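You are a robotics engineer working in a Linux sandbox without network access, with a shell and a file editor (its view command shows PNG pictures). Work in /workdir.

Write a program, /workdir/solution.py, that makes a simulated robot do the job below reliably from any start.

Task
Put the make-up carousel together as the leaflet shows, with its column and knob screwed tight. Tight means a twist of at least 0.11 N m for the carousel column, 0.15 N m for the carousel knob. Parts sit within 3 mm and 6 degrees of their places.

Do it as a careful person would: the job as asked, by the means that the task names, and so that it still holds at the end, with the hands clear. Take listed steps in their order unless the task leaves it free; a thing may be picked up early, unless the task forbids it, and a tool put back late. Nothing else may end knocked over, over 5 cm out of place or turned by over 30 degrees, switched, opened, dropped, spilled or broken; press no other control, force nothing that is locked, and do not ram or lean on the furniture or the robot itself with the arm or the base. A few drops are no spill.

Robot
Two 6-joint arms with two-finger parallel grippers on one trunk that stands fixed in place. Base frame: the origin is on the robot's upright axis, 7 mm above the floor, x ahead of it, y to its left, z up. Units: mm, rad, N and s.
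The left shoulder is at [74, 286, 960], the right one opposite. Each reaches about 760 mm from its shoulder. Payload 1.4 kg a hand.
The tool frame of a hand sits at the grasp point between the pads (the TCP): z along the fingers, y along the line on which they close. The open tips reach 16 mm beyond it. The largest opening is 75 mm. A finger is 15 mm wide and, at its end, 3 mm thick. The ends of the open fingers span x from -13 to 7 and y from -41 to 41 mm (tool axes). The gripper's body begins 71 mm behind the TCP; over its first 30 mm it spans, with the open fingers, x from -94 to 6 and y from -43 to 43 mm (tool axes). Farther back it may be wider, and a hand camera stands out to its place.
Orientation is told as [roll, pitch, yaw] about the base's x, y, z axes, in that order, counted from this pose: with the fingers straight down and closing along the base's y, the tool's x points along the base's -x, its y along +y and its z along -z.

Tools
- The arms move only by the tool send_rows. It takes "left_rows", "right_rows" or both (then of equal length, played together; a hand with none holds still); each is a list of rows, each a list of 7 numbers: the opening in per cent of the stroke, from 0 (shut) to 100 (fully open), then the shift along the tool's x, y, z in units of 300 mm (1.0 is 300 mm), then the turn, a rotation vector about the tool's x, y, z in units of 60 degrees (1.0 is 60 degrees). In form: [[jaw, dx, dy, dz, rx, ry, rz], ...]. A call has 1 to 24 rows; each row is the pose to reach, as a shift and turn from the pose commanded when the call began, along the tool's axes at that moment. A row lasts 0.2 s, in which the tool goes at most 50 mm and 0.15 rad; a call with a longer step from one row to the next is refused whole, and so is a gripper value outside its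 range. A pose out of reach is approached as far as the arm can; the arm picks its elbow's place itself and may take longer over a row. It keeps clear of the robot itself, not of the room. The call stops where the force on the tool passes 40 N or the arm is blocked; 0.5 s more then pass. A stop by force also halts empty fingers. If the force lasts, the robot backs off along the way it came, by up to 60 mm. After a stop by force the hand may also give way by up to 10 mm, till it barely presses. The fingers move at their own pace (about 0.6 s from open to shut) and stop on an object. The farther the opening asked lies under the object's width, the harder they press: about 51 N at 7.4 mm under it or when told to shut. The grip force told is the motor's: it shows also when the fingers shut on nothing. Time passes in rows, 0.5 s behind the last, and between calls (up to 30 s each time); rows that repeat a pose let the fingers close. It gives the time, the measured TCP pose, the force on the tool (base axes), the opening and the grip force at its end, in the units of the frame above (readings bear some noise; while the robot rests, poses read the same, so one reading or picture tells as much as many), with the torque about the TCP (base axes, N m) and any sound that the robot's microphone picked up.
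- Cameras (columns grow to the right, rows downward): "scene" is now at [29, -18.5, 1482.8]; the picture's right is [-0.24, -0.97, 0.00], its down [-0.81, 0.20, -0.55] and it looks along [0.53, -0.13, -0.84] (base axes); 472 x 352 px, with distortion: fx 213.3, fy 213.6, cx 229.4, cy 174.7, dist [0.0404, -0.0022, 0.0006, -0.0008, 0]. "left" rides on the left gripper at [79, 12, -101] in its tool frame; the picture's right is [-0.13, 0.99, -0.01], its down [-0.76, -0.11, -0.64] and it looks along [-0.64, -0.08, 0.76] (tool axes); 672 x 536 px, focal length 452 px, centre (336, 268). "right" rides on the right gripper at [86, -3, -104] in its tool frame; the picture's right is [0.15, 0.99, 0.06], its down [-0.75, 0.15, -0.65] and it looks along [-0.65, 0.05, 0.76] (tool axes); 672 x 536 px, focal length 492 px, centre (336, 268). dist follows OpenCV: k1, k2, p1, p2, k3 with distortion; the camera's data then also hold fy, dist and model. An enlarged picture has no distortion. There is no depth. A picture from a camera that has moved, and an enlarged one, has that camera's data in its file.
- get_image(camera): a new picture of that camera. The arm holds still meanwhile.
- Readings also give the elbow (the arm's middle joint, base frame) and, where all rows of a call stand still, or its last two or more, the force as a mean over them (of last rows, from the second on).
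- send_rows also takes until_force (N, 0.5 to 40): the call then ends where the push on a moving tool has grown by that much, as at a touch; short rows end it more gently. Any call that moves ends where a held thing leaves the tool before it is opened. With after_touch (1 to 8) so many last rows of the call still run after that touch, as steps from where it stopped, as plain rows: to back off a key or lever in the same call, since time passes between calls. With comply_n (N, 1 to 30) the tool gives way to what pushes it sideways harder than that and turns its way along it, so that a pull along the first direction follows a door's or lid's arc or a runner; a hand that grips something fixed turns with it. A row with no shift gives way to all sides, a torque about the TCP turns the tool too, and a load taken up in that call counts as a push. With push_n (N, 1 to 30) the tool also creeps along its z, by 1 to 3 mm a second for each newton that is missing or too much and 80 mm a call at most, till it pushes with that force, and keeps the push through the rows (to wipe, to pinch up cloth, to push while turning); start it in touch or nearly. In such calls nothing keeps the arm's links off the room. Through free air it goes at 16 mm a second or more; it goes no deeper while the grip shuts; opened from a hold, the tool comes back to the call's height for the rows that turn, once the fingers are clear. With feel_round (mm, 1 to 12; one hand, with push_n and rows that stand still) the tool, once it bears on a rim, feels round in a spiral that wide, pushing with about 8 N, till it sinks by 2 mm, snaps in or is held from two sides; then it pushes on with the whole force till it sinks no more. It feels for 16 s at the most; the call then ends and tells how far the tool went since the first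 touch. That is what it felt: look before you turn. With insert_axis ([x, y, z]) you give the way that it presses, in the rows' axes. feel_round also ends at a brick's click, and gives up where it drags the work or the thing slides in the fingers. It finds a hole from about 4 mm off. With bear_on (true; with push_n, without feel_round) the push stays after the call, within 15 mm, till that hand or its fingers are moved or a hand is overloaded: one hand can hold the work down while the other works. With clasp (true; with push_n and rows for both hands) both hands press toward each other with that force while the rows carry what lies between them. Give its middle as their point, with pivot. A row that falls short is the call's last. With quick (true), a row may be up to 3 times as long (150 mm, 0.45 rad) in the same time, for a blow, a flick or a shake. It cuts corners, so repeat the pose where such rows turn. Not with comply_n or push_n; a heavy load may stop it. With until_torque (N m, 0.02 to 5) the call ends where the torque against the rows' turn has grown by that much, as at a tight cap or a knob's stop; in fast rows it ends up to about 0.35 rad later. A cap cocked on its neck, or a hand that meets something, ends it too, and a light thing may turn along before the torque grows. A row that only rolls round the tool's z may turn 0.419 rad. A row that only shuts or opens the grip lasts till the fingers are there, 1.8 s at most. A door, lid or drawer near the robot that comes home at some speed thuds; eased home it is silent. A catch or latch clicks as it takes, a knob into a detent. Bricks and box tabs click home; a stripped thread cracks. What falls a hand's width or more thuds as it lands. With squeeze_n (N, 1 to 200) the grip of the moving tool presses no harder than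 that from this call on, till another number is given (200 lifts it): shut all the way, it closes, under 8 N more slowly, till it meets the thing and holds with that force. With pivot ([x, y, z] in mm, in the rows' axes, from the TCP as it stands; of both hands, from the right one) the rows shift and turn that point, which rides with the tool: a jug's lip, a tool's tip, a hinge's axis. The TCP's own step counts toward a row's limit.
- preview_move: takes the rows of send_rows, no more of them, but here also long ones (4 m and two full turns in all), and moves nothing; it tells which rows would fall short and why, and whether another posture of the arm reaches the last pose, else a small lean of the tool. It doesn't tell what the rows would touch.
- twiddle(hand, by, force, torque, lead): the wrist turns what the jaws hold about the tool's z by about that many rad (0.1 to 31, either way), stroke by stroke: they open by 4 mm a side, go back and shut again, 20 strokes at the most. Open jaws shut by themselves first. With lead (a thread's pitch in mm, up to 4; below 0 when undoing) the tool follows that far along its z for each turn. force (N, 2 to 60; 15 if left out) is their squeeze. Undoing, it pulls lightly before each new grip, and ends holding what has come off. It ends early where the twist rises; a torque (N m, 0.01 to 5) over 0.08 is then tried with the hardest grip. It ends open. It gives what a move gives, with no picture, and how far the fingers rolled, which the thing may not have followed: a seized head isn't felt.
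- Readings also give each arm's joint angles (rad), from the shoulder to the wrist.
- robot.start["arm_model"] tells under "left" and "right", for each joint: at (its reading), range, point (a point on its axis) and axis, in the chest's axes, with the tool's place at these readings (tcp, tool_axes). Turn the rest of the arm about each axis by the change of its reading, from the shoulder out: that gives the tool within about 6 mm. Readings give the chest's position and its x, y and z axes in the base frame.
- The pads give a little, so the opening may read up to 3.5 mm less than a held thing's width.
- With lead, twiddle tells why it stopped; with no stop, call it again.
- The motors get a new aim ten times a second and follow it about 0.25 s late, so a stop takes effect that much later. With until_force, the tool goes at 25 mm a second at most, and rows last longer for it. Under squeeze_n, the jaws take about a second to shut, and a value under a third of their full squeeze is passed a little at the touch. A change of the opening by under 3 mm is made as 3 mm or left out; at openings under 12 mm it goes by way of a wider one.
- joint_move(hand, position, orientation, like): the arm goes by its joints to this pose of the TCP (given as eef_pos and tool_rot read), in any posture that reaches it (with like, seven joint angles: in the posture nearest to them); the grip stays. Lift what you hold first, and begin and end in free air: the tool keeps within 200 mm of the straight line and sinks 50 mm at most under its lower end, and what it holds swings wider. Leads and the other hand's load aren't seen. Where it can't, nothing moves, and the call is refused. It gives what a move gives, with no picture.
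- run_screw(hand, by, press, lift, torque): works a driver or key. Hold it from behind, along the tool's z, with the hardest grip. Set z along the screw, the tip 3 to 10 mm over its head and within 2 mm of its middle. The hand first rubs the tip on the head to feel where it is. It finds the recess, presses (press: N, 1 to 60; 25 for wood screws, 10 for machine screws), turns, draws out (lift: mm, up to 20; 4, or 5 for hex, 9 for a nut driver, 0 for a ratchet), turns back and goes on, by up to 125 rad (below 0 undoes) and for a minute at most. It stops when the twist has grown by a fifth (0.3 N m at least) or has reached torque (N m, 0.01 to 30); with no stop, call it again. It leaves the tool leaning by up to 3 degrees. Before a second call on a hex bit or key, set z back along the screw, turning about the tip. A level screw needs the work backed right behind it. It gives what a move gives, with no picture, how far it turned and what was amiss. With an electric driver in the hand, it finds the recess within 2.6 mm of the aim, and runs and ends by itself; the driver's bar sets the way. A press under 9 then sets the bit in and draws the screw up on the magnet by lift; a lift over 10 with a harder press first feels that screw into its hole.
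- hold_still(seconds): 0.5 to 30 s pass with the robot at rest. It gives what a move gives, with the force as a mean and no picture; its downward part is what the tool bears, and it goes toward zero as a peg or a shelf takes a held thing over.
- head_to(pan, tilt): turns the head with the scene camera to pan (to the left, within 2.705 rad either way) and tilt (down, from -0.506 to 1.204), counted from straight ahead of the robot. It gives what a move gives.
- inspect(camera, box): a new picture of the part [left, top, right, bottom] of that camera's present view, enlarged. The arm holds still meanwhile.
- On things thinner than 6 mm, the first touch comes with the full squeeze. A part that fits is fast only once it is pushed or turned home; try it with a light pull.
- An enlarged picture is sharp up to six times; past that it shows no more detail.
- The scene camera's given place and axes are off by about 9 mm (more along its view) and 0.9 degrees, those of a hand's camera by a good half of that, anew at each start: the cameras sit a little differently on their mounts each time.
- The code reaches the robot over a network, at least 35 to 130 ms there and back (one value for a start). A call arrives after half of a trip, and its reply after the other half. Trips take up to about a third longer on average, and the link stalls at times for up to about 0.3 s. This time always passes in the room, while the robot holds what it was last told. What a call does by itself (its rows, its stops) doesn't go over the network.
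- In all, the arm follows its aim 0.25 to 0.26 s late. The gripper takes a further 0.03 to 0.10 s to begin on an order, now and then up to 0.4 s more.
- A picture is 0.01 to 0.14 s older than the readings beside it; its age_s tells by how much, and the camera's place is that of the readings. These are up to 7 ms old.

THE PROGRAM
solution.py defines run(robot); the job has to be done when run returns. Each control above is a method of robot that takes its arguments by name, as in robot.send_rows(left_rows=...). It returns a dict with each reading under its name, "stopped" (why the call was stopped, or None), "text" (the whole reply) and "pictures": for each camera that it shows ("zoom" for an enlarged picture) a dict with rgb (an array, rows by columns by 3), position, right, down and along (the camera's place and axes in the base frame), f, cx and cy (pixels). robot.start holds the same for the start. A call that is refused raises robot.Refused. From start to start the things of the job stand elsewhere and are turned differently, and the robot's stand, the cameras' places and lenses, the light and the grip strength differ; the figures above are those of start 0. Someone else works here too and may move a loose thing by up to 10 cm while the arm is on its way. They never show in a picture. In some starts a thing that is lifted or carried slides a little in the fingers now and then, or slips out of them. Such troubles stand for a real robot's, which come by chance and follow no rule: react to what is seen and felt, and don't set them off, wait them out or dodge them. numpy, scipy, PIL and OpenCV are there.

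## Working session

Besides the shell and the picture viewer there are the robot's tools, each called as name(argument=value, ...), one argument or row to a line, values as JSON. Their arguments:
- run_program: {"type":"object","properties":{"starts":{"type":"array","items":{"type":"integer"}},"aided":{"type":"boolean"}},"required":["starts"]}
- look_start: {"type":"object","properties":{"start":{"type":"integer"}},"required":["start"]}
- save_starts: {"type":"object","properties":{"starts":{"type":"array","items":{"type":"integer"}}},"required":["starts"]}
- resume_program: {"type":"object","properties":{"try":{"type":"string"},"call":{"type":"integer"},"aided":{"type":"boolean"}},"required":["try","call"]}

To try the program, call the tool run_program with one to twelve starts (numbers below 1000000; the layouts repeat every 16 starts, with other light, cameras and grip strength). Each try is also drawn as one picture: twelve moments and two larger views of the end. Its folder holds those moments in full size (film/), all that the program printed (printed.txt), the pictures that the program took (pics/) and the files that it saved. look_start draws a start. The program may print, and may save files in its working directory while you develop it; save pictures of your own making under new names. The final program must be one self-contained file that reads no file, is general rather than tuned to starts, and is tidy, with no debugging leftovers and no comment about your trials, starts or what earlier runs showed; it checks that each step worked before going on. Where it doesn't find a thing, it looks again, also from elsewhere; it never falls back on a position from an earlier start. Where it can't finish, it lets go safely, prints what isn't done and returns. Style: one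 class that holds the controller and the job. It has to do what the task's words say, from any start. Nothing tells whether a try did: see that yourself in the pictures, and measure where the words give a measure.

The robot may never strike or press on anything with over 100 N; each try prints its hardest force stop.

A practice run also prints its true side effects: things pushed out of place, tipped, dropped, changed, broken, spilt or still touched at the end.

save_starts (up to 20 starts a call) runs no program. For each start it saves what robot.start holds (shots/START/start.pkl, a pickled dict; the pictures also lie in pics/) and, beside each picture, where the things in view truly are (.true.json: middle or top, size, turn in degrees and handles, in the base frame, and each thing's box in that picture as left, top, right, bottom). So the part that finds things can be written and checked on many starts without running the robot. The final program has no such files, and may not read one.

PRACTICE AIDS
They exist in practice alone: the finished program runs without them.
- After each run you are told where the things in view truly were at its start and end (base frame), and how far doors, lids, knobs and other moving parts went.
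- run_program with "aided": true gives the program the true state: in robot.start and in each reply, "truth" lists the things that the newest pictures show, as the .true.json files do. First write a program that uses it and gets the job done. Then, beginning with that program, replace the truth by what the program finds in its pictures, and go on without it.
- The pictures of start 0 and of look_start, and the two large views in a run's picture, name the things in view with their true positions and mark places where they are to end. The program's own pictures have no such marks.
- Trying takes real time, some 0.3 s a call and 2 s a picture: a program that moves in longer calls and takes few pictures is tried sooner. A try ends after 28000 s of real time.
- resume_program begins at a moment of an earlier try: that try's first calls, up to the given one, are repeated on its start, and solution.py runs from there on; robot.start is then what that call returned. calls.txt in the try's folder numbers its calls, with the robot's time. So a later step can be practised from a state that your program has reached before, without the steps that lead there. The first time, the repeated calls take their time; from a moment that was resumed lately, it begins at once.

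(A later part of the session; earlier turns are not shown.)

```bash
cd /workdir && sed -n 1,320p src/c_estimate.py
```

```text
# ---------------------------------------------------------------- the job

TABLE, SCALE, HEAD = 0, 1, slice(2, 8)
GOOD_FIT, SURE_FIT = 0.41, 0.46
NUDGED = np.array([4, 4, 0.3, 0.005, 0.005, 0.1])
SLIPPED = np.array([4, 0.3, 4, 0.03, 0.15, 0.03])
SEARCH_ORDER = ("lower tier", "upper tier", "foot", "cup", "divider", "column", "knob", "ring")
FOREIGN_HEIGHT, TRUNK_RADIUS, ARMS_APART = 28, 140, 12
JOINT_SPARE, RISE = 0.06, 65
ABOVE, BEHIND, ALONG = np.array([(1, 0), (0.1, 1), (0, 1)])
PITCH, MOST_TURNS, SNUG, TIGHT = 1.25, 12, 0.22, 0.42
ATTEMPTS, MOST_STEPS = 6, 40
LIFTING = np.array([0, -1, 0, 1, 0, 0])


class CarouselJob:
    """The estimate of the world, the control of both arms and the job's steps."""

    def __init__(self, robot):
        self.robot = robot
        self.random = np.random.default_rng(0)
        self.state = np.array([738.0, 1.0, 0, 0, 0, 0, 0, 0])
        self.covariance = np.diag([10, 0.05, 5, 5, 8, 0.01, 0.01, 0.01]) ** 2
        self.arms = [self.make_arm("left", 1), self.make_arm("right", -1)]
        self.parts = [Record(slot=self.add_states(np.zeros(6)), kind=kind, shape=shape, pose=None,
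                             parent=None, arm=None, seat=None, fitted=False, tight=False,
                             marked=True, upright=0, seen=None, style=None)
                      for kind, shape in SHAPES.items() for _ in range(COUNTS.get(kind, 1))]
        self.foot, self.ring, self.lower, self.column, self.upper, self.knob, self.holder = (
            part for part in self.parts if part.kind not in COUNTS)
        self.lens = robot.start["pictures"]["scene"]
        self.table_room = self.free_room = np.full(MAP_POINTS.shape[:2], 999.0)
        self.overview = self.spot = None
        self.prepared, self.mishaps = False, 0
        self.note(robot.start)

    # ------------------------------------------------------------ the estimate

    @property
    def scale(self):
        return self.state[SCALE]

    def add_states(self, spreads):
        first = len(self.state)
        self.state = np.pad(self.state, (0, len(spreads)))
        self.covariance = np.pad(self.covariance, (0, len(spreads)))
        self.covariance[first:, first:] = np.diag(spreads) ** 2
        return slice(first, len(self.state))

    def make_arm(self, name, side):
        base, read = shift(60, side * 300, 960), read_pose(self.robot.start, name)
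        return Record(name=name, side=side, base=base, read=read, aim=read,
                      joints=joints_for(base, read), directions=np.zeros(6),
                      opening=STROKE, jaw=STROKE,
                      mount=inverse(read) @ camera_pose(self.robot.start["pictures"][name]),
                      mount_slot=self.add_states([3.3, 3.3, 4.5, 0.006, 0.006, 0.006]),
                      base_slot=self.add_states(BASE_ERRORS),
                      error_slot=self.add_states(np.ones(JOINT_ERRORS.size + len(BUILD_ERRORS))),
                      drift_slot=self.add_states(DRIFT))

    def note(self, reply):
        """Take in the readings that a call gave."""
        self.reply = reply
        for arm in self.arms:
            arm.opening = reply[arm.name + "_grip_width"]
            self.note_pose(arm, read_pose(reply, arm.name))

    def note_pose(self, arm, read):
        joints = joints_for(arm.base, read)
        change = joints - arm.joints
        arm.read, arm.joints = read, joints
        arm.directions = np.clip(arm.directions + change / 0.003, -1, 1)
        arm.frames = joint_frames(arm.base, joints)
        arm.twists = error_twists(arm.frames, joints, arm.directions)
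        # What the error model leaves over is new at every posture.
        kept, slot = np.exp(-length(change) / 0.5), arm.drift_slot
        self.state[slot] *= kept
        self.covariance[slot] *= kept
        self.covariance[:, slot] *= kept
        self.unsettle(arm, np.sqrt(1 - kept ** 2) * np.interp(joints[2], (0.3, 0.9), (2.5, 1)))

    def floor(self):
        """The base frame in the world, and the slopes of its twist by the state."""
        slopes = np.zeros((6, len(self.state)))
        slopes[2, TABLE] = -1
        return shift(z=-self.state[TABLE]), slopes

    def corrected(self, pose, slopes, slot):
        """A pose and its slopes, after the twist that the state holds in a slot."""
        pose = pose @ motion(self.state[slot])
        slopes[:, slot] += adjoint(pose)
        return pose, slopes

    def locate_hand(self, arm):
        error, slopes = self.floor()
        twist, twist_slopes = base_error(arm.joints, self.state[arm.base_slot])
        slopes[:, arm.base_slot] = adjoint(error @ arm.base) @ twist_slopes
        error = error @ arm.base @ motion(twist) @ inverse(arm.base)
        for twists, step in zip(arm.twists, motion(arm.twists @ self.state[arm.error_slot])):
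            slopes[:, arm.error_slot] += adjoint(error) @ twists
            error = error @ step
        return self.corrected(error @ arm.read, slopes, arm.drift_slot)

    def locate_camera(self, view):
        if view.arm:
            hand, slopes = self.locate_hand(view.arm)
            return self.corrected(hand @ view.arm.mount, slopes, view.arm.mount_slot)
        floor, slopes = self.floor()
        return self.corrected(floor @ view.given, slopes, HEAD)

    def locate_carrier(self, part):
        if part.arm:
            return self.locate_hand(part.arm)
        if part.parent:
            return self.locate(part.parent)
        return np.eye(4), np.zeros((6, len(self.state)))

    def locate(self, part):
        carrier, slopes = self.locate_carrier(part)
        return self.corrected(carrier @ part.pose, slopes, part.slot)

    def where(self, part):
        return self.locate(part)[0]

    def hand(self, arm):
        return self.locate_hand(arm)[0]

    def loosen(self, part, spreads, frame=None):
        """Allow for a motion of the part, given in a frame (level axes if none)."""
        pose = self.where(part)
        frame = shift(*self.middle(part)) if frame is None else frame
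        root = adjoint(inverse(pose) @ frame) * spreads
        self.covariance[part.slot, part.slot] += root @ root.T

    def middle(self, part):
        return self.where(part)[:3] @ (0, 0, part.shape.height * self.scale / 2, 1)

    def put(self, part, pose, spreads, parent=None, arm=None, frame=None, kept=(0,) * 6):
        """Set a part's pose in the world and what carries it from now on.

        What is known of the twist components that are marked in kept is carried
        over. These and the new spreads are in the frame (level axes if none).
        """
        slopes = self.locate(part)[1] if any(kept) else 0
        part.parent, part.arm = parent, arm
        carrier, carrier_slopes = self.locate_carrier(part)
        part.pose = inverse(carrier) @ pose
        frame = shift(*self.middle(part)) if frame is None else frame
        rows = ((adjoint(inverse(pose) @ frame) * kept) @ adjoint(inverse(frame))
                @ (slopes - carrier_slopes))
        self.covariance[part.slot] = rows @ self.covariance
        self.covariance[:, part.slot] = self.covariance @ rows.T
        self.loosen(part, spreads, frame)

    def spread(self, slopes, blur):
        return slopes @ self.covariance @ slopes.T + np.diag(blur ** 2)

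    def update(self, fit):
        """Take a fitted outline into the estimate."""
        cross = self.covariance @ fit.slopes.T
        gain = cross @ np.linalg.inv(np.eye(7) + fit.information @ self.spread(fit.slopes, fit.blur))
        self.state += gain @ fit.pull
        self.covariance -= gain @ fit.information @ cross.T
        self.covariance = (self.covariance + self.covariance.T) / 2
        for part in self.known():
            part.pose = part.pose @ motion(self.state[part.slot])
            self.state[part.slot] = 0

    def known(self):
        return [part for part in self.parts if part.pose is not None]

    def of_kind(self, kind):
        return [part for part in self.parts if part.kind == kind]

    def lose(self, part):
        part.pose = part.parent = part.arm = part.seen = None
        part.fitted = part.tight = False

    def in_holder(self, part):
        return part.kind == "divider" and not (part.arm or part.parent) and part.pose[2, 2] > 0.93

    def robot_balls(self, arm):
        """Balls that fill an arm and its hand, in the world."""
        return np.r_[move_balls(self.hand(arm), hand_balls(arm.opening, arm.mount[:3, 3])),
                     move_balls(self.floor()[0], arm_balls(arm.frames))]

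    # ------------------------------------------------------------ seeing

    def view_from(self, picture, arm=None):
        """A view, with what stands in the way of sight at this moment."""
        view = make_view(picture, arm)
        if arm:
            self.note_pose(arm, view.given @ inverse(arm.mount))
        view.balls = move_balls(inverse(self.locate_camera(view)[0]),
                                np.vstack([self.robot_balls(each) for each in self.arms]))
        return view

    def hand_view(self, arm):
        return self.view_from(self.robot.get_image(camera=arm.name)["pictures"][arm.name], arm)

    def in_sight(self, view, part, pose, seen, points):
        """Which points of a part can be seen; pose is in the world, seen in the camera."""
        local = apply(seen, points)
        shown = in_picture(view, project(view, local)) & (local[:, 2] > 40)
        if not shown.any():
            return shown
        eye = inverse(seen)[:3, 3]
        shown &= ~hidden_by_part(part.shape, points / self.scale, eye / self.scale, -0.4)
        shown &= ~hidden_by_balls(view.balls, local, np.zeros(3))
        line = unit(local.mean(0))
        size = length(local - local.mean(0)).max()
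        for other in self.known():
            if other is part:
                continue
            frame = inverse(pose) @ self.where(other)
            middle = (seen @ frame)[:3] @ (0, 0, other.shape.height / 2, 1)
            reach = size + 1.1 * np.hypot(other.shape.radius, other.shape.height / 2)
            if length(middle - line * (middle @ line)) < reach:
                both = apply(inverse(frame), np.r_[points, [eye]]) / self.scale
                shown &= ~hidden_by_part(other.shape, both[:-1], both[-1], 0)
        return shown

    def visible_edges(self, view, part, pose, seen):
        edges = outline(part.shape, inverse(seen)[:3, 3] / self.scale, part.marked) * self.scale
        if self.in_holder(part):
            edges = edges[edges[:, 2] > 12]
        return edges[self.in_sight(view, part, pose, seen, edges[:, :3])]

    def fit(self, view, part, sighted=False):
        """Fit a part's outline near where it is expected; None if it isn't in sight.

        A part that was just sighted in this view keeps to its place in it.
        """
        camera, camera_slopes = self.locate_camera(view)
        pose, slopes = self.locate(part)
        seen = inverse(camera) @ pose
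        slopes = np.r_[adjoint(inverse(pose)) @ (slopes - camera_slopes),
                       np.eye(1, len(self.state), SCALE) / self.scale]
        blur = 0.1 * np.r_[1, 1, 1, np.full(4, 1 / part.shape.radius)]
        spread = 1.5 * self.spread(slopes, 4 * blur)
        facing = abs(unit(inverse(seen)[:3, 3])[1]) if part.kind == "divider" else np.inf
        # Seen edge on, a plate tells little of how it lies within its own plane.
        blur[[0, 2, 4]] *= 1 + 1.5 / max(facing, 0.08) ** 2
        blur *= 10 if part is self.holder else 1
        if sighted:
            across = np.c_[np.cross(unit(inverse(seen)[:3, 3]), np.eye(3)), np.zeros((3, 4))]
            spread = np.linalg.inv(np.linalg.inv(spread) + across.T @ across / 3 ** 2)
        fit = fit_outline(view, lambda at: self.visible_edges(view, part, pose, at),
                          seen, spread, self.random)
        if fit:
            fit.slopes, fit.blur, fit.edge_on = slopes, blur, facing < 0.15
        return fit

    def surprise(self, fit):
        """The square of how far a fit would move the estimate, in standard deviations."""
        spread = self.spread(fit.slopes, fit.blur)
        pull = np.linalg.solve(np.eye(7) + fit.information @ spread, fit.pull)
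        return pull @ spread @ pull

    def freedom(self, part):
        """What moves if a part does so unnoticed: the body, its spreads and their frame."""
        if part.arm:
            return part, SLIPPED, self.hand(part.arm)
        if not part.fitted:
            return part, NUDGED, None
        wide = (self.lower, self.upper) if self.lower.fitted else (self.foot,)
        return self.foot, NUDGED * (part in wide), None

    def observe(self, view, part):
        """Look for a part where it is expected, then as far off as it may have moved.

        True if it is there, False if it isn't, None if the view can't tell.
        """
        fit = self.fit(view, part)
        if not fit or len(fit.edges) < np.clip(len(part.shape.edges) / 5, 35, 90):
            return None
        if fit.edge_on and (fit.score < GOOD_FIT or self.surprise(fit) > 16):
            return None
        body, spreads, frame = self.freedom(part)
        if fit.score < SURE_FIT + 0.05 and spreads.any() and not fit.edge_on:
            before = self.covariance.copy()
            self.loosen(body, spreads, frame)
            second = self.fit(view, part)
            self.covariance = before
            if second and second.score > fit.score + 0.05 and len(second.edges) >= 35:
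                fit = second
        if fit.score < GOOD_FIT or (self.surprise(fit) > 25 and not spreads.any()):
            return False
        for share in (0.1, 0.3, 1, 3):
            if self.surprise(fit) > 16:
                self.loosen(body, spreads * share, frame)
                if view.arm:
                    self.unsettle(view.arm, 1)
        self.update(fit)
        return True

    def look(self, view, parts=None):
        """Observe the parts in a view, the clearest first, and note which were seen."""
        camera = inverse(self.locate_camera(view)[0])

        def clearness(part):
            pose = self.where(part)
            edges = self.visible_edges(view, part, pose, camera @ pose)
            return len(edges) * (part.kind != "divider")

        parts = sorted(parts or self.known(), key=clearness, reverse=True)
        before, outcomes = self.snapshot(), []
        # A false first match makes the others fail, so then another part goes first.
        for first in range(3):
            self.revert(before)
            for part in parts[first:] + parts[:first]:
                part.seen = self.observe(view, part)
            seen = [part.seen for part in parts]
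            outcomes.append((seen.count(True) - seen.count(False), self.snapshot()))
            if seen.count(False) <= max(seen.count(True) / 3, 1):
                break
        self.revert(max(outcomes, key=lambda outcome: outcome[0])[1])
```

```bash
cd /workdir && sed -n 321,610p src/c_estimate.py
```

```text
    def snapshot(self):
        return self.state.copy(), self.covariance.copy(), [dict(vars(part)) for part in self.parts]

    def revert(self, snapshot):
        self.state, self.covariance = snapshot[0].copy(), snapshot[1].copy()
        for part, fields in zip(self.parts, snapshot[2]):
            vars(part).update(fields)

    def unsettle(self, arm, amount):
        """Allow for more of the tool's twist that its readings don't show."""
        self.covariance[arm.drift_slot, arm.drift_slot] += np.diag(amount * DRIFT) ** 2

    def observe_fingers(self, view):
        """Learn how a hand's camera sits from the outline of its own fingers."""
        arm = view.arm
        mount = arm.mount @ motion(self.state[arm.mount_slot])
        edges = []
        for side in (1, -1):
            pad_shows = side * mount[1, 3] < arm.opening / 2 - 8
            for corners in [FINGER_OUTSIDE] + [FINGER_BACK] * int(pad_shows):
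                corners = (corners + (0, arm.opening / 2, 0)) * (1, side, 1)
                edges += [segment_edge(a, b, 2) for a, b in zip(corners, corners[1:])]
        edges = np.vstack(edges)
        slopes = np.zeros((7, len(self.state)))
        slopes[:6, arm.mount_slot] = -adjoint(mount)
        blur = np.array([0.2, 0.1, 0.2, 0.005, 0.005, 0.005, 0.004])
        fit = fit_outline(
            view, lambda seen: edges[in_picture(view, project(view, apply(seen, edges[:, :3])), 45)],
            inverse(mount), self.spread(slopes, blur), self.random)
        if not fit or fit.score < GOOD_FIT:
            return False
        fit.slopes, fit.blur = slopes, blur
        self.update(fit)
        return True

    def enlarged(self, bearing, focal):
        """An enlarged picture of the head camera, round a bearing (right, down)."""
        lens = self.lens
        size = np.array(lens["rgb"].shape[1::-1])
        square = np.dot(bearing, bearing)
        k1, k2 = lens.get("dist", (0, 0))[:2]
        middle = (lens["cx"], lens["cy"]) + (1 + k1 * square + k2 * square ** 2) * lens["f"] * bearing
        half = size / 2 * lens["f"] / focal
        middle = np.clip(middle, half, size - half)
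        box = np.r_[middle - half, middle + half].round(2).tolist()
        return self.robot.inspect(camera="scene", box=box)["pictures"]["zoom"]

    def head_view(self, point):
        """A close view of a point from the head."""
        local = inverse(self.locate_camera(self.overview)[0])[:3] @ np.r_[point, 1]
        return self.view_from(self.enlarged(local[:2] / local[2], 1300))

    def table_view(self):
        """A sharp view of the whole table, pieced together from enlarged pictures."""
        focal, size = 850, np.array([1340, 670])
        whole = np.zeros((*size[::-1], 3), np.uint8)
        for bearing in itertools.product((-0.52, 0.52, 0), (-0.1925, 0.1925)):
            tile = self.enlarged(np.array(bearing), focal)
            ratio = focal / tile["f"]
            offset = size / 2 - 0.5 - ratio * (np.array([tile["cx"], tile["cy"]]) - 0.5)
            cv2.warpAffine(np.asarray(tile["rgb"], np.uint8), np.c_[np.eye(2) * ratio, offset],
                           size.tolist(), whole, borderMode=cv2.BORDER_TRANSPARENT)
        return self.view_from(dict(tile, rgb=whole, f=focal, cx=size[0] / 2, cy=size[1] / 2))

    # ------------------------------------------------------------ finding

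    def view_tints(self, view):
        """The tints of a view's pixels, counted from the table's."""
        x, y = grid(np.arange(420, 740, 10), np.arange(-500, 200, 10))
        pixels = project(view, apply(inverse(self.locate_camera(view)[0]), np.c_[x, y, 0 * x]))
        pixels = np.r_[pixels[in_picture(view, pixels)], [view.size / 3]]
        tint = tints(view.image)
        return tint - np.median(sample(tint, pixels[None])[0], axis=0)

    def map_table(self, view):
        """Map how far each spot lies from the table's rim and from foreign things."""
        pixels = project(view, apply(inverse(self.locate_camera(view)[0]), MAP_POINTS))
        tint = self.view_tints(view)
        bare = sample(has_colour("table", tint).astype(np.float32), pixels) > 0.5
        lit = bare & (sample(tint, pixels)[..., 0] > -0.5)
        _, labels, sizes, _ = cv2.connectedComponentsWithStats(
            cv2.erode(lit.astype(np.uint8), np.ones((5, 5))))
        largest = labels == 1 + sizes[1:, cv2.CC_STAT_AREA].argmax()
        table = cv2.fillConvexPoly(np.zeros(bare.shape, np.uint8),
                                   cv2.convexHull(cv2.findNonZero(largest.astype(np.uint8))), 1)
        self.table_room = MAP_CELL * cv2.distanceTransform(table, cv2.DIST_L2, 5)
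        foreign = table & ~bare & (sample(self.unexplained(view), pixels) > 0.5)
        _, labels, sizes, _ = cv2.connectedComponentsWithStats(
            cv2.morphologyEx(foreign, cv2.MORPH_OPEN, np.ones((3, 3))))
        foreign = (labels > 0) & (sizes[labels, cv2.CC_STAT_AREA] > 50)
        self.free_room = MAP_CELL * cv2.distanceTransform(np.uint8(~foreign), cv2.DIST_L2, 5)

    def rest_poses(self, part, usual=True):
        """The usual, or else the unusual, ways for a part to rest on the table."""
        shape, yaws = part.shape, spins(36)
        centred = shift(z=-shape.height * self.scale / 2)
        standing = np.eye(4)[None]
        lying = yaws @ shift(z=shape.radius * self.scale) @ turn("y", 90 * DEG) @ centred
        if part.kind == "divider":
            if usual:
                return spins(72)[:36] @ shift(z=8 * self.scale)
            leans = turn("x", np.radians([0, 20, 40, 60, 75, 90])) @ turn("y", [0.2, 0, 0, 0, 0, 0])
            heights = shift(z=self.scale * np.array([31, 31, 28, 23, 16, 8]))
            return (yaws[:, None] @ heights @ leans @ centred).reshape(-1, 4, 4)
        if shape.colour == "gold":
            return lying if usual else standing
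        return lying if part.kind == "cup" and not usual else standing

    def likely_poses(self, view, part, rests, tint, fresh):
        """The places on the table where a part's colour and outline match best."""
        camera = inverse(self.locate_camera(view)[0])
        coloured = has_colour(part.shape.colour, tint).astype(np.float32)
        density = cv2.blur(coloured * fresh, (25, 25))
        border = edge_directions(cv2.merge([cv2.GaussianBlur(30 * coloured, (0, 0), 1)] * 3))
        view = Record(**{**vars(view),
                         "fields": {0: (edge_field(view, 0) + border) * fresh[..., None]}})
        dx, dy = grid(*[np.arange(-51, 52, 3.0)] * 2)
        height = (rests[0] @ (0, 0, part.shape.height * 0.8, 1))[2]
        poses, scores = [np.zeros((0, 4, 4))], [[]]
        for x, y in zip(*grid(np.arange(290, 900, 105), np.arange(-680, 640, 105))):
            pixels = project(view, apply(camera, np.c_[x + dx, y + dy, height + 0 * dx]))
            near = sample(density, pixels[None])[0] > 0.1
            near &= on_map(self.table_room, np.c_[x + dx, y + dy]) > 0
            for rest in rests if near.any() else ():
                eye = inverse(camera @ shift(x, y) @ rest)[:3, 3] / self.scale
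                edges = outline(part.shape, eye, part.shape.fold <= 2)
                edges = thinned(edges[~hidden_by_part(part.shape, edges[:, :3], eye, -0.4)], 48)
                trial = shift(x + dx[near], y + dy[near]) @ rest
                match = edge_match(view, edges * self.scale, camera @ trial, 1.5)
                best = np.argsort(-match)[:40]
                poses.append(trial[best])
                scores.append(match[best])
        poses = np.vstack(poses)[np.argsort(-np.concatenate(scores))]
        return spaced(poses, 11, 8 + COUNTS.get(part.kind, 0))

    def unexplained(self, view, but=None):
        """A mask of the pixels that show none of the known parts, but one."""
        camera = inverse(self.locate_camera(view)[0])
        mask = np.ones(view.image.shape[:2], np.float32)
        for part in self.known():
            for piece in () if part is but else part.shape.pieces:
                points = apply(camera @ self.where(part), piece * self.scale)
                if points[:, 2].min() > 20:
                    hull = cv2.convexHull(project(view, points).round().astype(np.int32))
                    cv2.fillConvexPoly(mask, hull, 0)
        return cv2.erode(mask, np.ones((3, 3)))

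    def looks_right(self, view, part, seen, tint, fresh=None):
        """Whether a part, so seen, covers fresh pixels of its colour, with the table round it."""
        def share(colour, points):
            pixels = project(view, apply(seen, points))[None]
            counted = in_picture(view, pixels) if fresh is None else sample(fresh, pixels) > 0.5
            return counted.mean() > 0.2 and has_colour(colour, sample(tint, pixels)[counted]).mean()

        shape = part.shape
        if part.kind == "divider":
            beyond = shape.edges[:, :3] * 1.25 - 6 * UP
            return (share("plum", shape.inside * self.scale) > 0.7
                    and share("plum", beyond * self.scale) < 0.7)
        around = apply(inverse(self.where(part)) @ shift(*self.middle(part)[:2]),
                       circle_edge(max(shape.radius, shape.height / 2) + 22, 0)[:, :3])
        return share(shape.colour, shape.inside * self.scale) > 0.25 and share("table", around) > 0.2

    def overlaps(self, part):
        """Whether a part, where it is thought to be, would run into another."""
        points = apply(self.where(part), part.shape.inside * self.scale)
        least = 6 if part.kind == "divider" and part.upright else -0.5 if part.upright else -2
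        return any(self.distance(other, points).min() < least
                   for other in self.known() if other not in (part, self.holder))

    def distance(self, part, points):
        """Signed distance of points in the world from a part."""
        local = apply(inverse(self.where(part)), points) / self.scale
        return distance_to(part.shape, local) * self.scale

    def find(self, view, kind, usual=True):
        """Search a view of the table for the lost parts of one kind."""
        lost = [part for part in self.of_kind(kind) if part.pose is None]
        if not lost:
            return
        tint, fresh = self.view_tints(view), self.unexplained(view, self.holder)
        toppled = kind == "divider" and not usual
        lean = 0.03 if kind in ("divider", "knob", "column") or not usual else 0.001
        resting = (8, 0.15, 0.15) if toppled else (20 * lean, lean, lean)

        def attempt(part, pose):
            part.marked, part.upright = part.shape.fold <= 2 and not toppled, 0 if toppled else np.inf
            self.put(part, pose, (3 + 3 * toppled, 3, *resting, 4 * lean))
            fit = None if self.overlaps(part) else self.fit(view, part, sighted=True)
            good = fit and fit.score > SURE_FIT and self.looks_right(view, part, fit.pose, tint, fresh)
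            part.pose = None
            return fit if good else None

        poses = self.likely_poses(view, lost[0], self.rest_poses(lost[0], usual), tint, fresh)
        fits = [(attempt(lost[0], pose), pose) for pose in poses]
        fits = sorted((pair for pair in fits if pair[0]),
                      key=lambda pair: (0.3 - pair[0].score) * np.sqrt(len(pair[0].edges)))
        wanted = len(lost)
        for first, pose in fits:
            fit = lost and first.score > fits[0][0].score - 0.1 and attempt(lost[0], pose)
            if fit:
                part = lost.pop(0)
                self.put(part, pose, (200, 200, *resting, 20 * lean))
                self.update(fit)
                if part.shape.fold > 2:
                    self.observe_turn(view, part)
                fresh = self.unexplained(view, self.holder)
        if len(lost) < wanted:
            self.find(view, kind, usual)

    def find_all(self, view):
        # Once the work has begun, a lost divider has most likely toppled.
        if self.prepared:
            self.find(view, "divider", False)
        for usual, kind in itertools.product((True, False), SEARCH_ORDER):
            self.find(view, kind, usual)

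    def forget_missing(self, view):
        """Give up the places of the loose parts that a view of the table doesn't bear out."""
        camera, tint = inverse(self.locate_camera(view)[0]), self.view_tints(view)
        for part in self.loose():
            if part.seen and part.kind == "divider" and not part.parent:
                part.seen = bool(self.looks_right(view, part, camera @ self.where(part), tint))
            if part.seen is False:
                self.lose(part)

    def find_holder(self, view):
        """Search for the holder under the dividers that stand in it."""
        poses = np.array([self.where(part) for part in self.known() if self.in_holder(part)])
        if self.holder.seen or len(poses) < 3:
            return
        self.lose(self.holder)
        camera, shape = inverse(self.locate_camera(view)[0]), self.holder.shape
        guess = (shift(*np.median(poses[:, :2, 3], 0))
                 @ turn("z", np.angle(-np.exp(2j * heading(poses)).sum()) / 2))
        x, y, yaw = grid(np.arange(-50, 51, 2), np.arange(-26, 27, 2), np.arange(-14, 15, 1.5) * DEG)
        poses = guess @ turn("z", yaw) @ shift(x, y)
        eye = inverse(camera @ guess)[:3, 3] / self.scale
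        edges = shape.edges[~hidden_by_part(shape, shape.edges[:, :3], eye, -0.4)]
        masked = Record(**{**vars(view),
                           "fields": {0: edge_field(view, 0) * self.unexplained(view)[..., None]}})
        poses = poses[np.argsort(-edge_match(masked, edges * self.scale, camera @ poses, 1.5))]
        fits = []
        for pose in spaced(poses, 6, 8):
            self.put(self.holder, pose, (2, 2, 0.02, 0.001, 0.001, 0.02))
            fits.append((self.fit(view, self.holder, sighted=True), pose))
        fit, pose = max(fits, key=lambda pair: pair[0].score if pair[0] else 0)
        self.put(self.holder, pose, (30, 30, 0.02, 0.001, 0.001, 0.2))
        if fit and fit.score > GOOD_FIT:
            self.update(fit)

    def observe_top(self, view, part):
        """Weigh up which long edge of a divider has the round corners, and take that as its top."""
        pose, marks = self.where(part), part.shape.edges[:part.shape.marks] * self.scale
        seen = inverse(self.locate_camera(view)[0]) @ pose
        over = shift(z=part.shape.height * self.scale) @ turn("x", np.pi)
        for sign, way in ((1, np.eye(4)), (-1, over)):
            shown = marks[self.in_sight(view, part, pose @ way, seen @ way, marks[:, :3])]
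            if len(shown):
                part.upright += sign * len(shown) * (edge_match(view, shown, seen[None] @ way, 0.7)[0] - 0.1)
        if part.upright < 0:
            part.upright *= -1
            self.put(part, pose @ over, np.zeros(6), part.parent, part.arm, kept=(1,) * 6)

    def observe_turn(self, view, part):
        """Find how a tier is turned, from scratch, by its ribs or seats."""
        pose, shape = self.where(part), part.shape
        seen = inverse(self.locate_camera(view)[0]) @ pose
        fine = turn("z", np.arange(-5, 5, 0.5) * DEG)
        turns, scores = [], []
        for coarse in turn("z", (np.arange(0, 360 / shape.fold, 10) + 5 - 180 / shape.fold) * DEG):
            marks = shape.edges[:shape.marks] * self.scale
            marks = marks[self.in_sight(view, part, pose @ coarse, seen @ coarse, marks[:, :3])]
            if len(marks) > 12:
                turns += list(coarse @ fine)
                scores += list(edge_match(view, marks, seen @ coarse @ fine, 0.7))
        if turns:
            part.marked = True
            self.put(part, pose @ turns[np.argmax(scores)], (0.5, 0.5, 0, 0, 0, 0.02),
                     part.parent, part.arm, pose, kept=(1, 1, 1, 1, 1, 0))
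        return self.observe(view, part)
```

```bash
cd /workdir && cat src/d_motion.py
```

```text
    # ------------------------------------------------------------ planning

    def other(self, arm):
        return self.arms[arm is self.arms[0]]

    def held(self, arm):
        return next((part for part in self.known() if part.arm is arm), None)

    def scaled(self, poses):
        """Poses within a part of scale 1, for the parts' true size."""
        out = poses.copy()
        out[..., :3, 3] *= self.scale
        return out

    def joints_at(self, arm, poses):
        """Roughly what the joints would read with the hand at poses in the world."""
        base, twist = self.floor()[0] @ arm.base, self.state[arm.base_slot]
        plain = joints_for(base, poses)
        change = joints_for(base @ motion(twist), poses) - plain
        change *= ELBOW_SLACK / np.maximum(abs(change[..., 2:3]), ELBOW_SLACK)
        errors = self.state[arm.error_slot][:JOINT_ERRORS.size].reshape(6, -1) * JOINT_ERRORS
        return plain + change - errors[:, 0] + (twist[5], 0, 0, 0, 0, 0)

    def reading_for(self, arm, pose):
        """The tool pose that the motors would tell with the hand at a pose in the world."""
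        read = joint_frames(arm.base, self.joints_at(arm, pose).clip(JOINT_LOW, JOINT_HIGH))[-1]
        for _ in range(6):
            joints = joints_for(arm.base, read).clip(JOINT_LOW, JOINT_HIGH)
            twists = error_twists(joint_frames(arm.base, joints), joints, arm.directions)
            there = Record(**{**vars(arm), "read": read, "joints": joints, "twists": twists})
            read = read @ inverse(self.hand(there)) @ pose
        return read

    def gaps(self, arm, balls, ignored=()):
        """How far each of an arm's balls is from all else, up to some centimetres."""
        points, radii = balls[..., :3].reshape(-1, 3), balls[..., 3].ravel()
        foreign = np.hypot(on_map(self.free_room, points),
                           np.maximum(points[:, 2] - FOREIGN_HEIGHT, 0))
        distance = np.min([points[:, 2], foreign, length(points[:, :2]) - TRUNK_RADIUS], 0)
        for part in self.known():
            if part.arm is not arm and part not in ignored:
                reach = np.hypot(part.shape.radius, part.shape.height / 2) + 45
                near = length(points - self.middle(part)) < reach + radii
                distance[near] = np.minimum(distance[near], self.distance(part, points[near]))
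        if self.other(arm) not in ignored:
            others = self.robot_balls(self.other(arm))
            others = np.r_[others[:56:7], others[others[:, 3] > 8]]
            low, high = others[:, :3].min(0) - 130, others[:, :3].max(0) + 130
            near = ((points > low) & (points < high)).all(1)
            apart = (cdist(points[near], others[:, :3]) - others[:, 3]).min(1) - ARMS_APART
            distance[near] = np.minimum(distance[near], apart)
        return (distance - radii).reshape(balls.shape[:-1])

    def moving_balls(self, arm, opening):
        """Balls round a hand, with more to spare away from its tips, in tool axes."""
        balls = hand_balls(opening, arm.mount[:3, 3])
        balls[:, 3] += np.clip(-balls[:, 2] / 20, 0, 3)
        return balls

    def pose_costs(self, arm, poses, opening, ignored=()):
        """How awkward each hand pose is; infinite if it is impossible."""
        shape, poses = poses.shape[:-2], poses.reshape(-1, 4, 4)
        balls = self.moving_balls(arm, opening)
        joints = self.joints_at(arm, poses)
        costs, room = np.full(len(poses), np.inf), joint_room(joints)
        above_table = (poses[:, 2, :3] @ balls[:, :3].T + poses[:, 2, 3:] > balls[:, 3]).all(1)
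        good = np.flatnonzero((room > JOINT_SPARE) & above_table)
        for some in (good[first:first + 1000] for first in range(0, len(good), 1000)):
            links = arm_balls(joint_frames(self.floor()[0] @ arm.base, joints[some]))
            body = np.concatenate([move_balls(poses[some], balls), links], 1)
            gaps = self.gaps(arm, body, ignored)
            cost = (3 * np.maximum(0.3 - room[some], 0)
                    + 0.02 * length(np.maximum(np.minimum(2 * body[..., 3], 10) - gaps, 0)))
            costs[some] = np.where(gaps.min(1) > 0, cost, np.inf)
        # Each mishap makes it likelier that things are done another way.
        return costs.reshape(shape) + 0.2 * self.mishaps * self.random.random(shape)

    def approach_costs(self, arm, poses, opening, ignored=(), away=RISE * ABOVE):
        """The costs of hand poses with the way to them, at whose start the fingers are wide open."""
        costs = self.pose_costs(arm, poses, opening, ignored)
        for share, width in ((1, STROKE), (0.5, opening), (0.2, opening)):
            good = np.isfinite(costs)
            costs[good] = np.maximum(costs[good], self.pose_costs(
                arm, backed_off(poses[good], share * away), width, ignored))
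        return costs

    def grips(self, part, style):
        """The hand's poses on a part, in the part's frame, by way and spin; and the ways' costs."""
        ways = self.scaled(style.contacts) @ style.hands
        balls = move_balls(ways, self.moving_balls(self.arms[0], self.opening_for(style)))
        gaps = self.scale * distance_to(part.shape, balls[..., :3].reshape(-1, 3) / self.scale)
        clear = (gaps.reshape(balls.shape[:-1]) > balls[..., 3]).all(-1)
        return Record(style=style, poses=style.spins @ ways[clear][:, None],
                      costs=(style.costs * clear)[clear])

    def opening_for(self, style):
        return min(style.opening * self.scale, STROKE)

    def grip_costs(self, part, poses, grips):
        """The costs of grips on a part at some poses, by arm, pose, way and spin."""
        hands = poses[:, None, None] @ grips.poses
        return grips.costs[:, None] + lean_costs(hands) + [
            self.approach_costs(arm, hands, self.opening_for(grips.style), (part, self.other(arm)))
            for arm in self.arms]

    def clear_way(self, arm, pose):
        """Joint angles along a way to a hand pose that keeps arm and load clear; and how clear."""
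        balls, load = self.moving_balls(arm, max(arm.opening, arm.jaw)), self.held(arm)
        if load:
            skin = np.r_[thinned(np.vstack(load.shape.pieces), 90), load.shape.inside[:20]]
            balls = np.r_[balls, np.c_[apply(load.pose, skin * self.scale), np.full(len(skin), 2)]]
        base = self.floor()[0] @ arm.base
        ends = np.array([arm.joints, joints_for(arm.base, self.reading_for(arm, pose))])
        errors = joints_for(base, np.array([self.hand(arm), pose])) - ends
        share = np.linspace(0, 1, 33)
        eased = share ** 2 * (3 - 2 * share)
        blend = np.c_[1 - eased, eased]
        bumps = np.c_[4 * share * (1 - share), 12 * share * (1 - share) ** 4, 12 * share ** 4 * (1 - share)]
        best = None
        for effort in range(300):
            detour = (np.outer((0.1 * effort, 0, 0), LIFTING) if effort < 8 else best.detour
                      + self.random.normal(0, 0.2, (3, 6)) * (self.random.random((3, 6)) < 0.25))
            way = (blend @ ends + bumps @ detour).clip(JOINT_LOW, JOINT_HIGH)
            frames = joint_frames(base, way + blend @ errors)
            gaps = self.gaps(arm, np.concatenate(
                [move_balls(frames[-1], balls), arm_balls(frames)], 1)).min(1)
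            wanted = np.minimum(gaps[0] + 80 * share, max(gaps[-1], -8) + 80 * (1 - share))
            lack = np.maximum(np.minimum(wanted, 25) - gaps, 0)
            cost = length(lack) + 5 * np.linalg.norm(detour)
            if not best or cost < best.cost:
                best = Record(cost=cost, detour=detour, way=way, gaps=gaps, lack=lack.max(),
                              clear=(gaps > np.minimum(wanted, 8) - 4).all())
            if best.lack < 2 + effort / 30 and best.clear:
                break
        if not best.clear:
            raise RuntimeError(f"the {arm.name} arm has no clear way")
        return best.way, best.gaps

    # ------------------------------------------------------------ moving

    def play(self, arm, poses, **options):
        """Send the tool through poses, given as its motors would read them."""
        way = [arm.aim]
        for pose in (within_reach(arm.base, pose) for pose in poses):
            step = inverse(way[-1]) @ pose
            rows = max(length(step[:3, 3]) / 48, length(turn_vector(step)) / 0.145)
            way += list(straight(way[-1], pose, int(rows) + 1))
        for first in range(1, len(way), 24):
            some = np.array(way[first:first + 24])
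            steps = inverse(arm.aim) @ some
            rows = np.c_[np.full(len(some), min(100 * arm.jaw / STROKE, 100)),
                         steps[:, :3, 3] / 300, turn_vector(steps) / (60 * DEG)]
            self.note(self.robot.send_rows(**{arm.name + "_rows": rows.tolist()}, **options))
            arm.aim = arm.read if self.reply["stopped"] else some[-1]
            # Fingers that slide round a fitted part are told as having lost it.
            if "held thing" in str(self.reply["stopped"]) and not self.held(arm):
                return
            if self.reply["stopped"]:
                raise RuntimeError(f"the {arm.name} arm was stopped: {self.reply['stopped']}")
            if "out of reach" in self.reply["text"] or length((arm.aim - arm.read)[:3, 3]) > 90:
                self.stay(arm)
                raise RuntimeError(f"the {arm.name} arm fell short")

    def stay(self, arm):
        """Make the pose that an arm has got to its aim."""
        arm.aim = arm.read
        position, orientation, like = (self.reply[f"{arm.name}_{reading}"]
                                       for reading in ("eef_pos", "tool_rot", "joint angles"))
        self.note(self.robot.joint_move(hand=arm.name, position=position, orientation=orientation,
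                                        like=like))

    def relax(self, arm):
        self.play(arm, straight(arm.aim, arm.read, 2))

    def set_jaw(self, arm, opening, squeeze=200):
        arm.jaw = opening
        self.play(arm, [arm.aim], squeeze_n=squeeze)

    def travel(self, arm, pose):
        """Take the hand to a pose by a clear way, slowly at its ends and close to things."""
        way, gaps = self.clear_way(arm, pose)
        if self.held(arm):
            way += joints_for(arm.base, arm.aim) - arm.joints
        poses = joint_frames(arm.base, way)[-1]
        steps = inverse(poses[:-1]) @ poses[1:]
        sizes = np.maximum(length(steps[:, :3, 3]) / 44, length(turn_vector(steps)) / 0.135)
        rows = np.r_[0, np.cumsum(sizes / np.clip(np.minimum(gaps[:-1], gaps[1:]) / 50, 0.3, 1))]
        count = np.arange(1, int(rows[-1]) + 4)
        done = np.cumsum(np.minimum(count, count[::-1]).clip(None, 3))
        joints = np.transpose([np.interp(done / done[-1] * rows[-1], rows, each) for each in way.T])
        self.play(arm, joint_frames(arm.base, joints)[-1])

    def move(self, arm, pose, pace=15):
        """Go straight to a pose, by pace mm a row, allowing for the lag that the arm has now."""
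        goal = self.reading_for(arm, pose) @ inverse(arm.read) @ arm.aim
        self.play(arm, straight(arm.aim, goal, int(length((goal - arm.aim)[:3, 3]) / pace) + 1))

    def nudge(self, arm, *steps):
        """Shift the hand's aim slowly by one step after the other."""
        way = [arm.aim]
        for step in steps:
            way += list(straight(way[-1], shift(*step) @ way[-1], int(length(step) / 2.5) + 1))
        self.play(arm, way[1:])

    def wiggle(self, arm, radius):
        """Circle the hand's aim outward to a radius and back to where it was."""
        share = np.arange(1, 25) / 24
        radii, angles = radius * np.sin(np.pi * share), 6 * np.pi * share
        self.play(arm, shift(radii * np.cos(angles), radii * np.sin(angles)) @ arm.aim)

    def settle(self, arm, pose, tolerance=1.0, point=None):
        """Nudge the hand till a point that goes with it (the TCP if none) is in place, or it sticks."""
        local = np.r_[0, 0, 0, 1] if point is None else inverse(pose) @ np.r_[point, 1]
        lag = arm.aim - arm.read
        for _ in range(10):
            hand = self.hand(arm)
            miss = (pose - hand)[:3] @ local
            if length((arm.aim - arm.read - lag)[:3, 3]) > 10:
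                break
            if length(turn_vector(inverse(pose) @ hand)) > 0.016:
                self.move(arm, pose, 3)
            elif length(miss * (1, 1, 0.4)) > tolerance:
                self.play(arm, [shift(*miss * np.clip(length(miss) / 5, 0.55, 0.9)) @ arm.aim])
            else:
                break

    def park(self, arm):
        pose = (self.floor()[0] @ shift(170, 560 * arm.side, 1000)
                @ turn("z", 65 * DEG * arm.side) @ TOOL_DOWN)
        if length((pose - self.hand(arm))[:3, 3]) > 40:
            self.travel(arm, pose)
```

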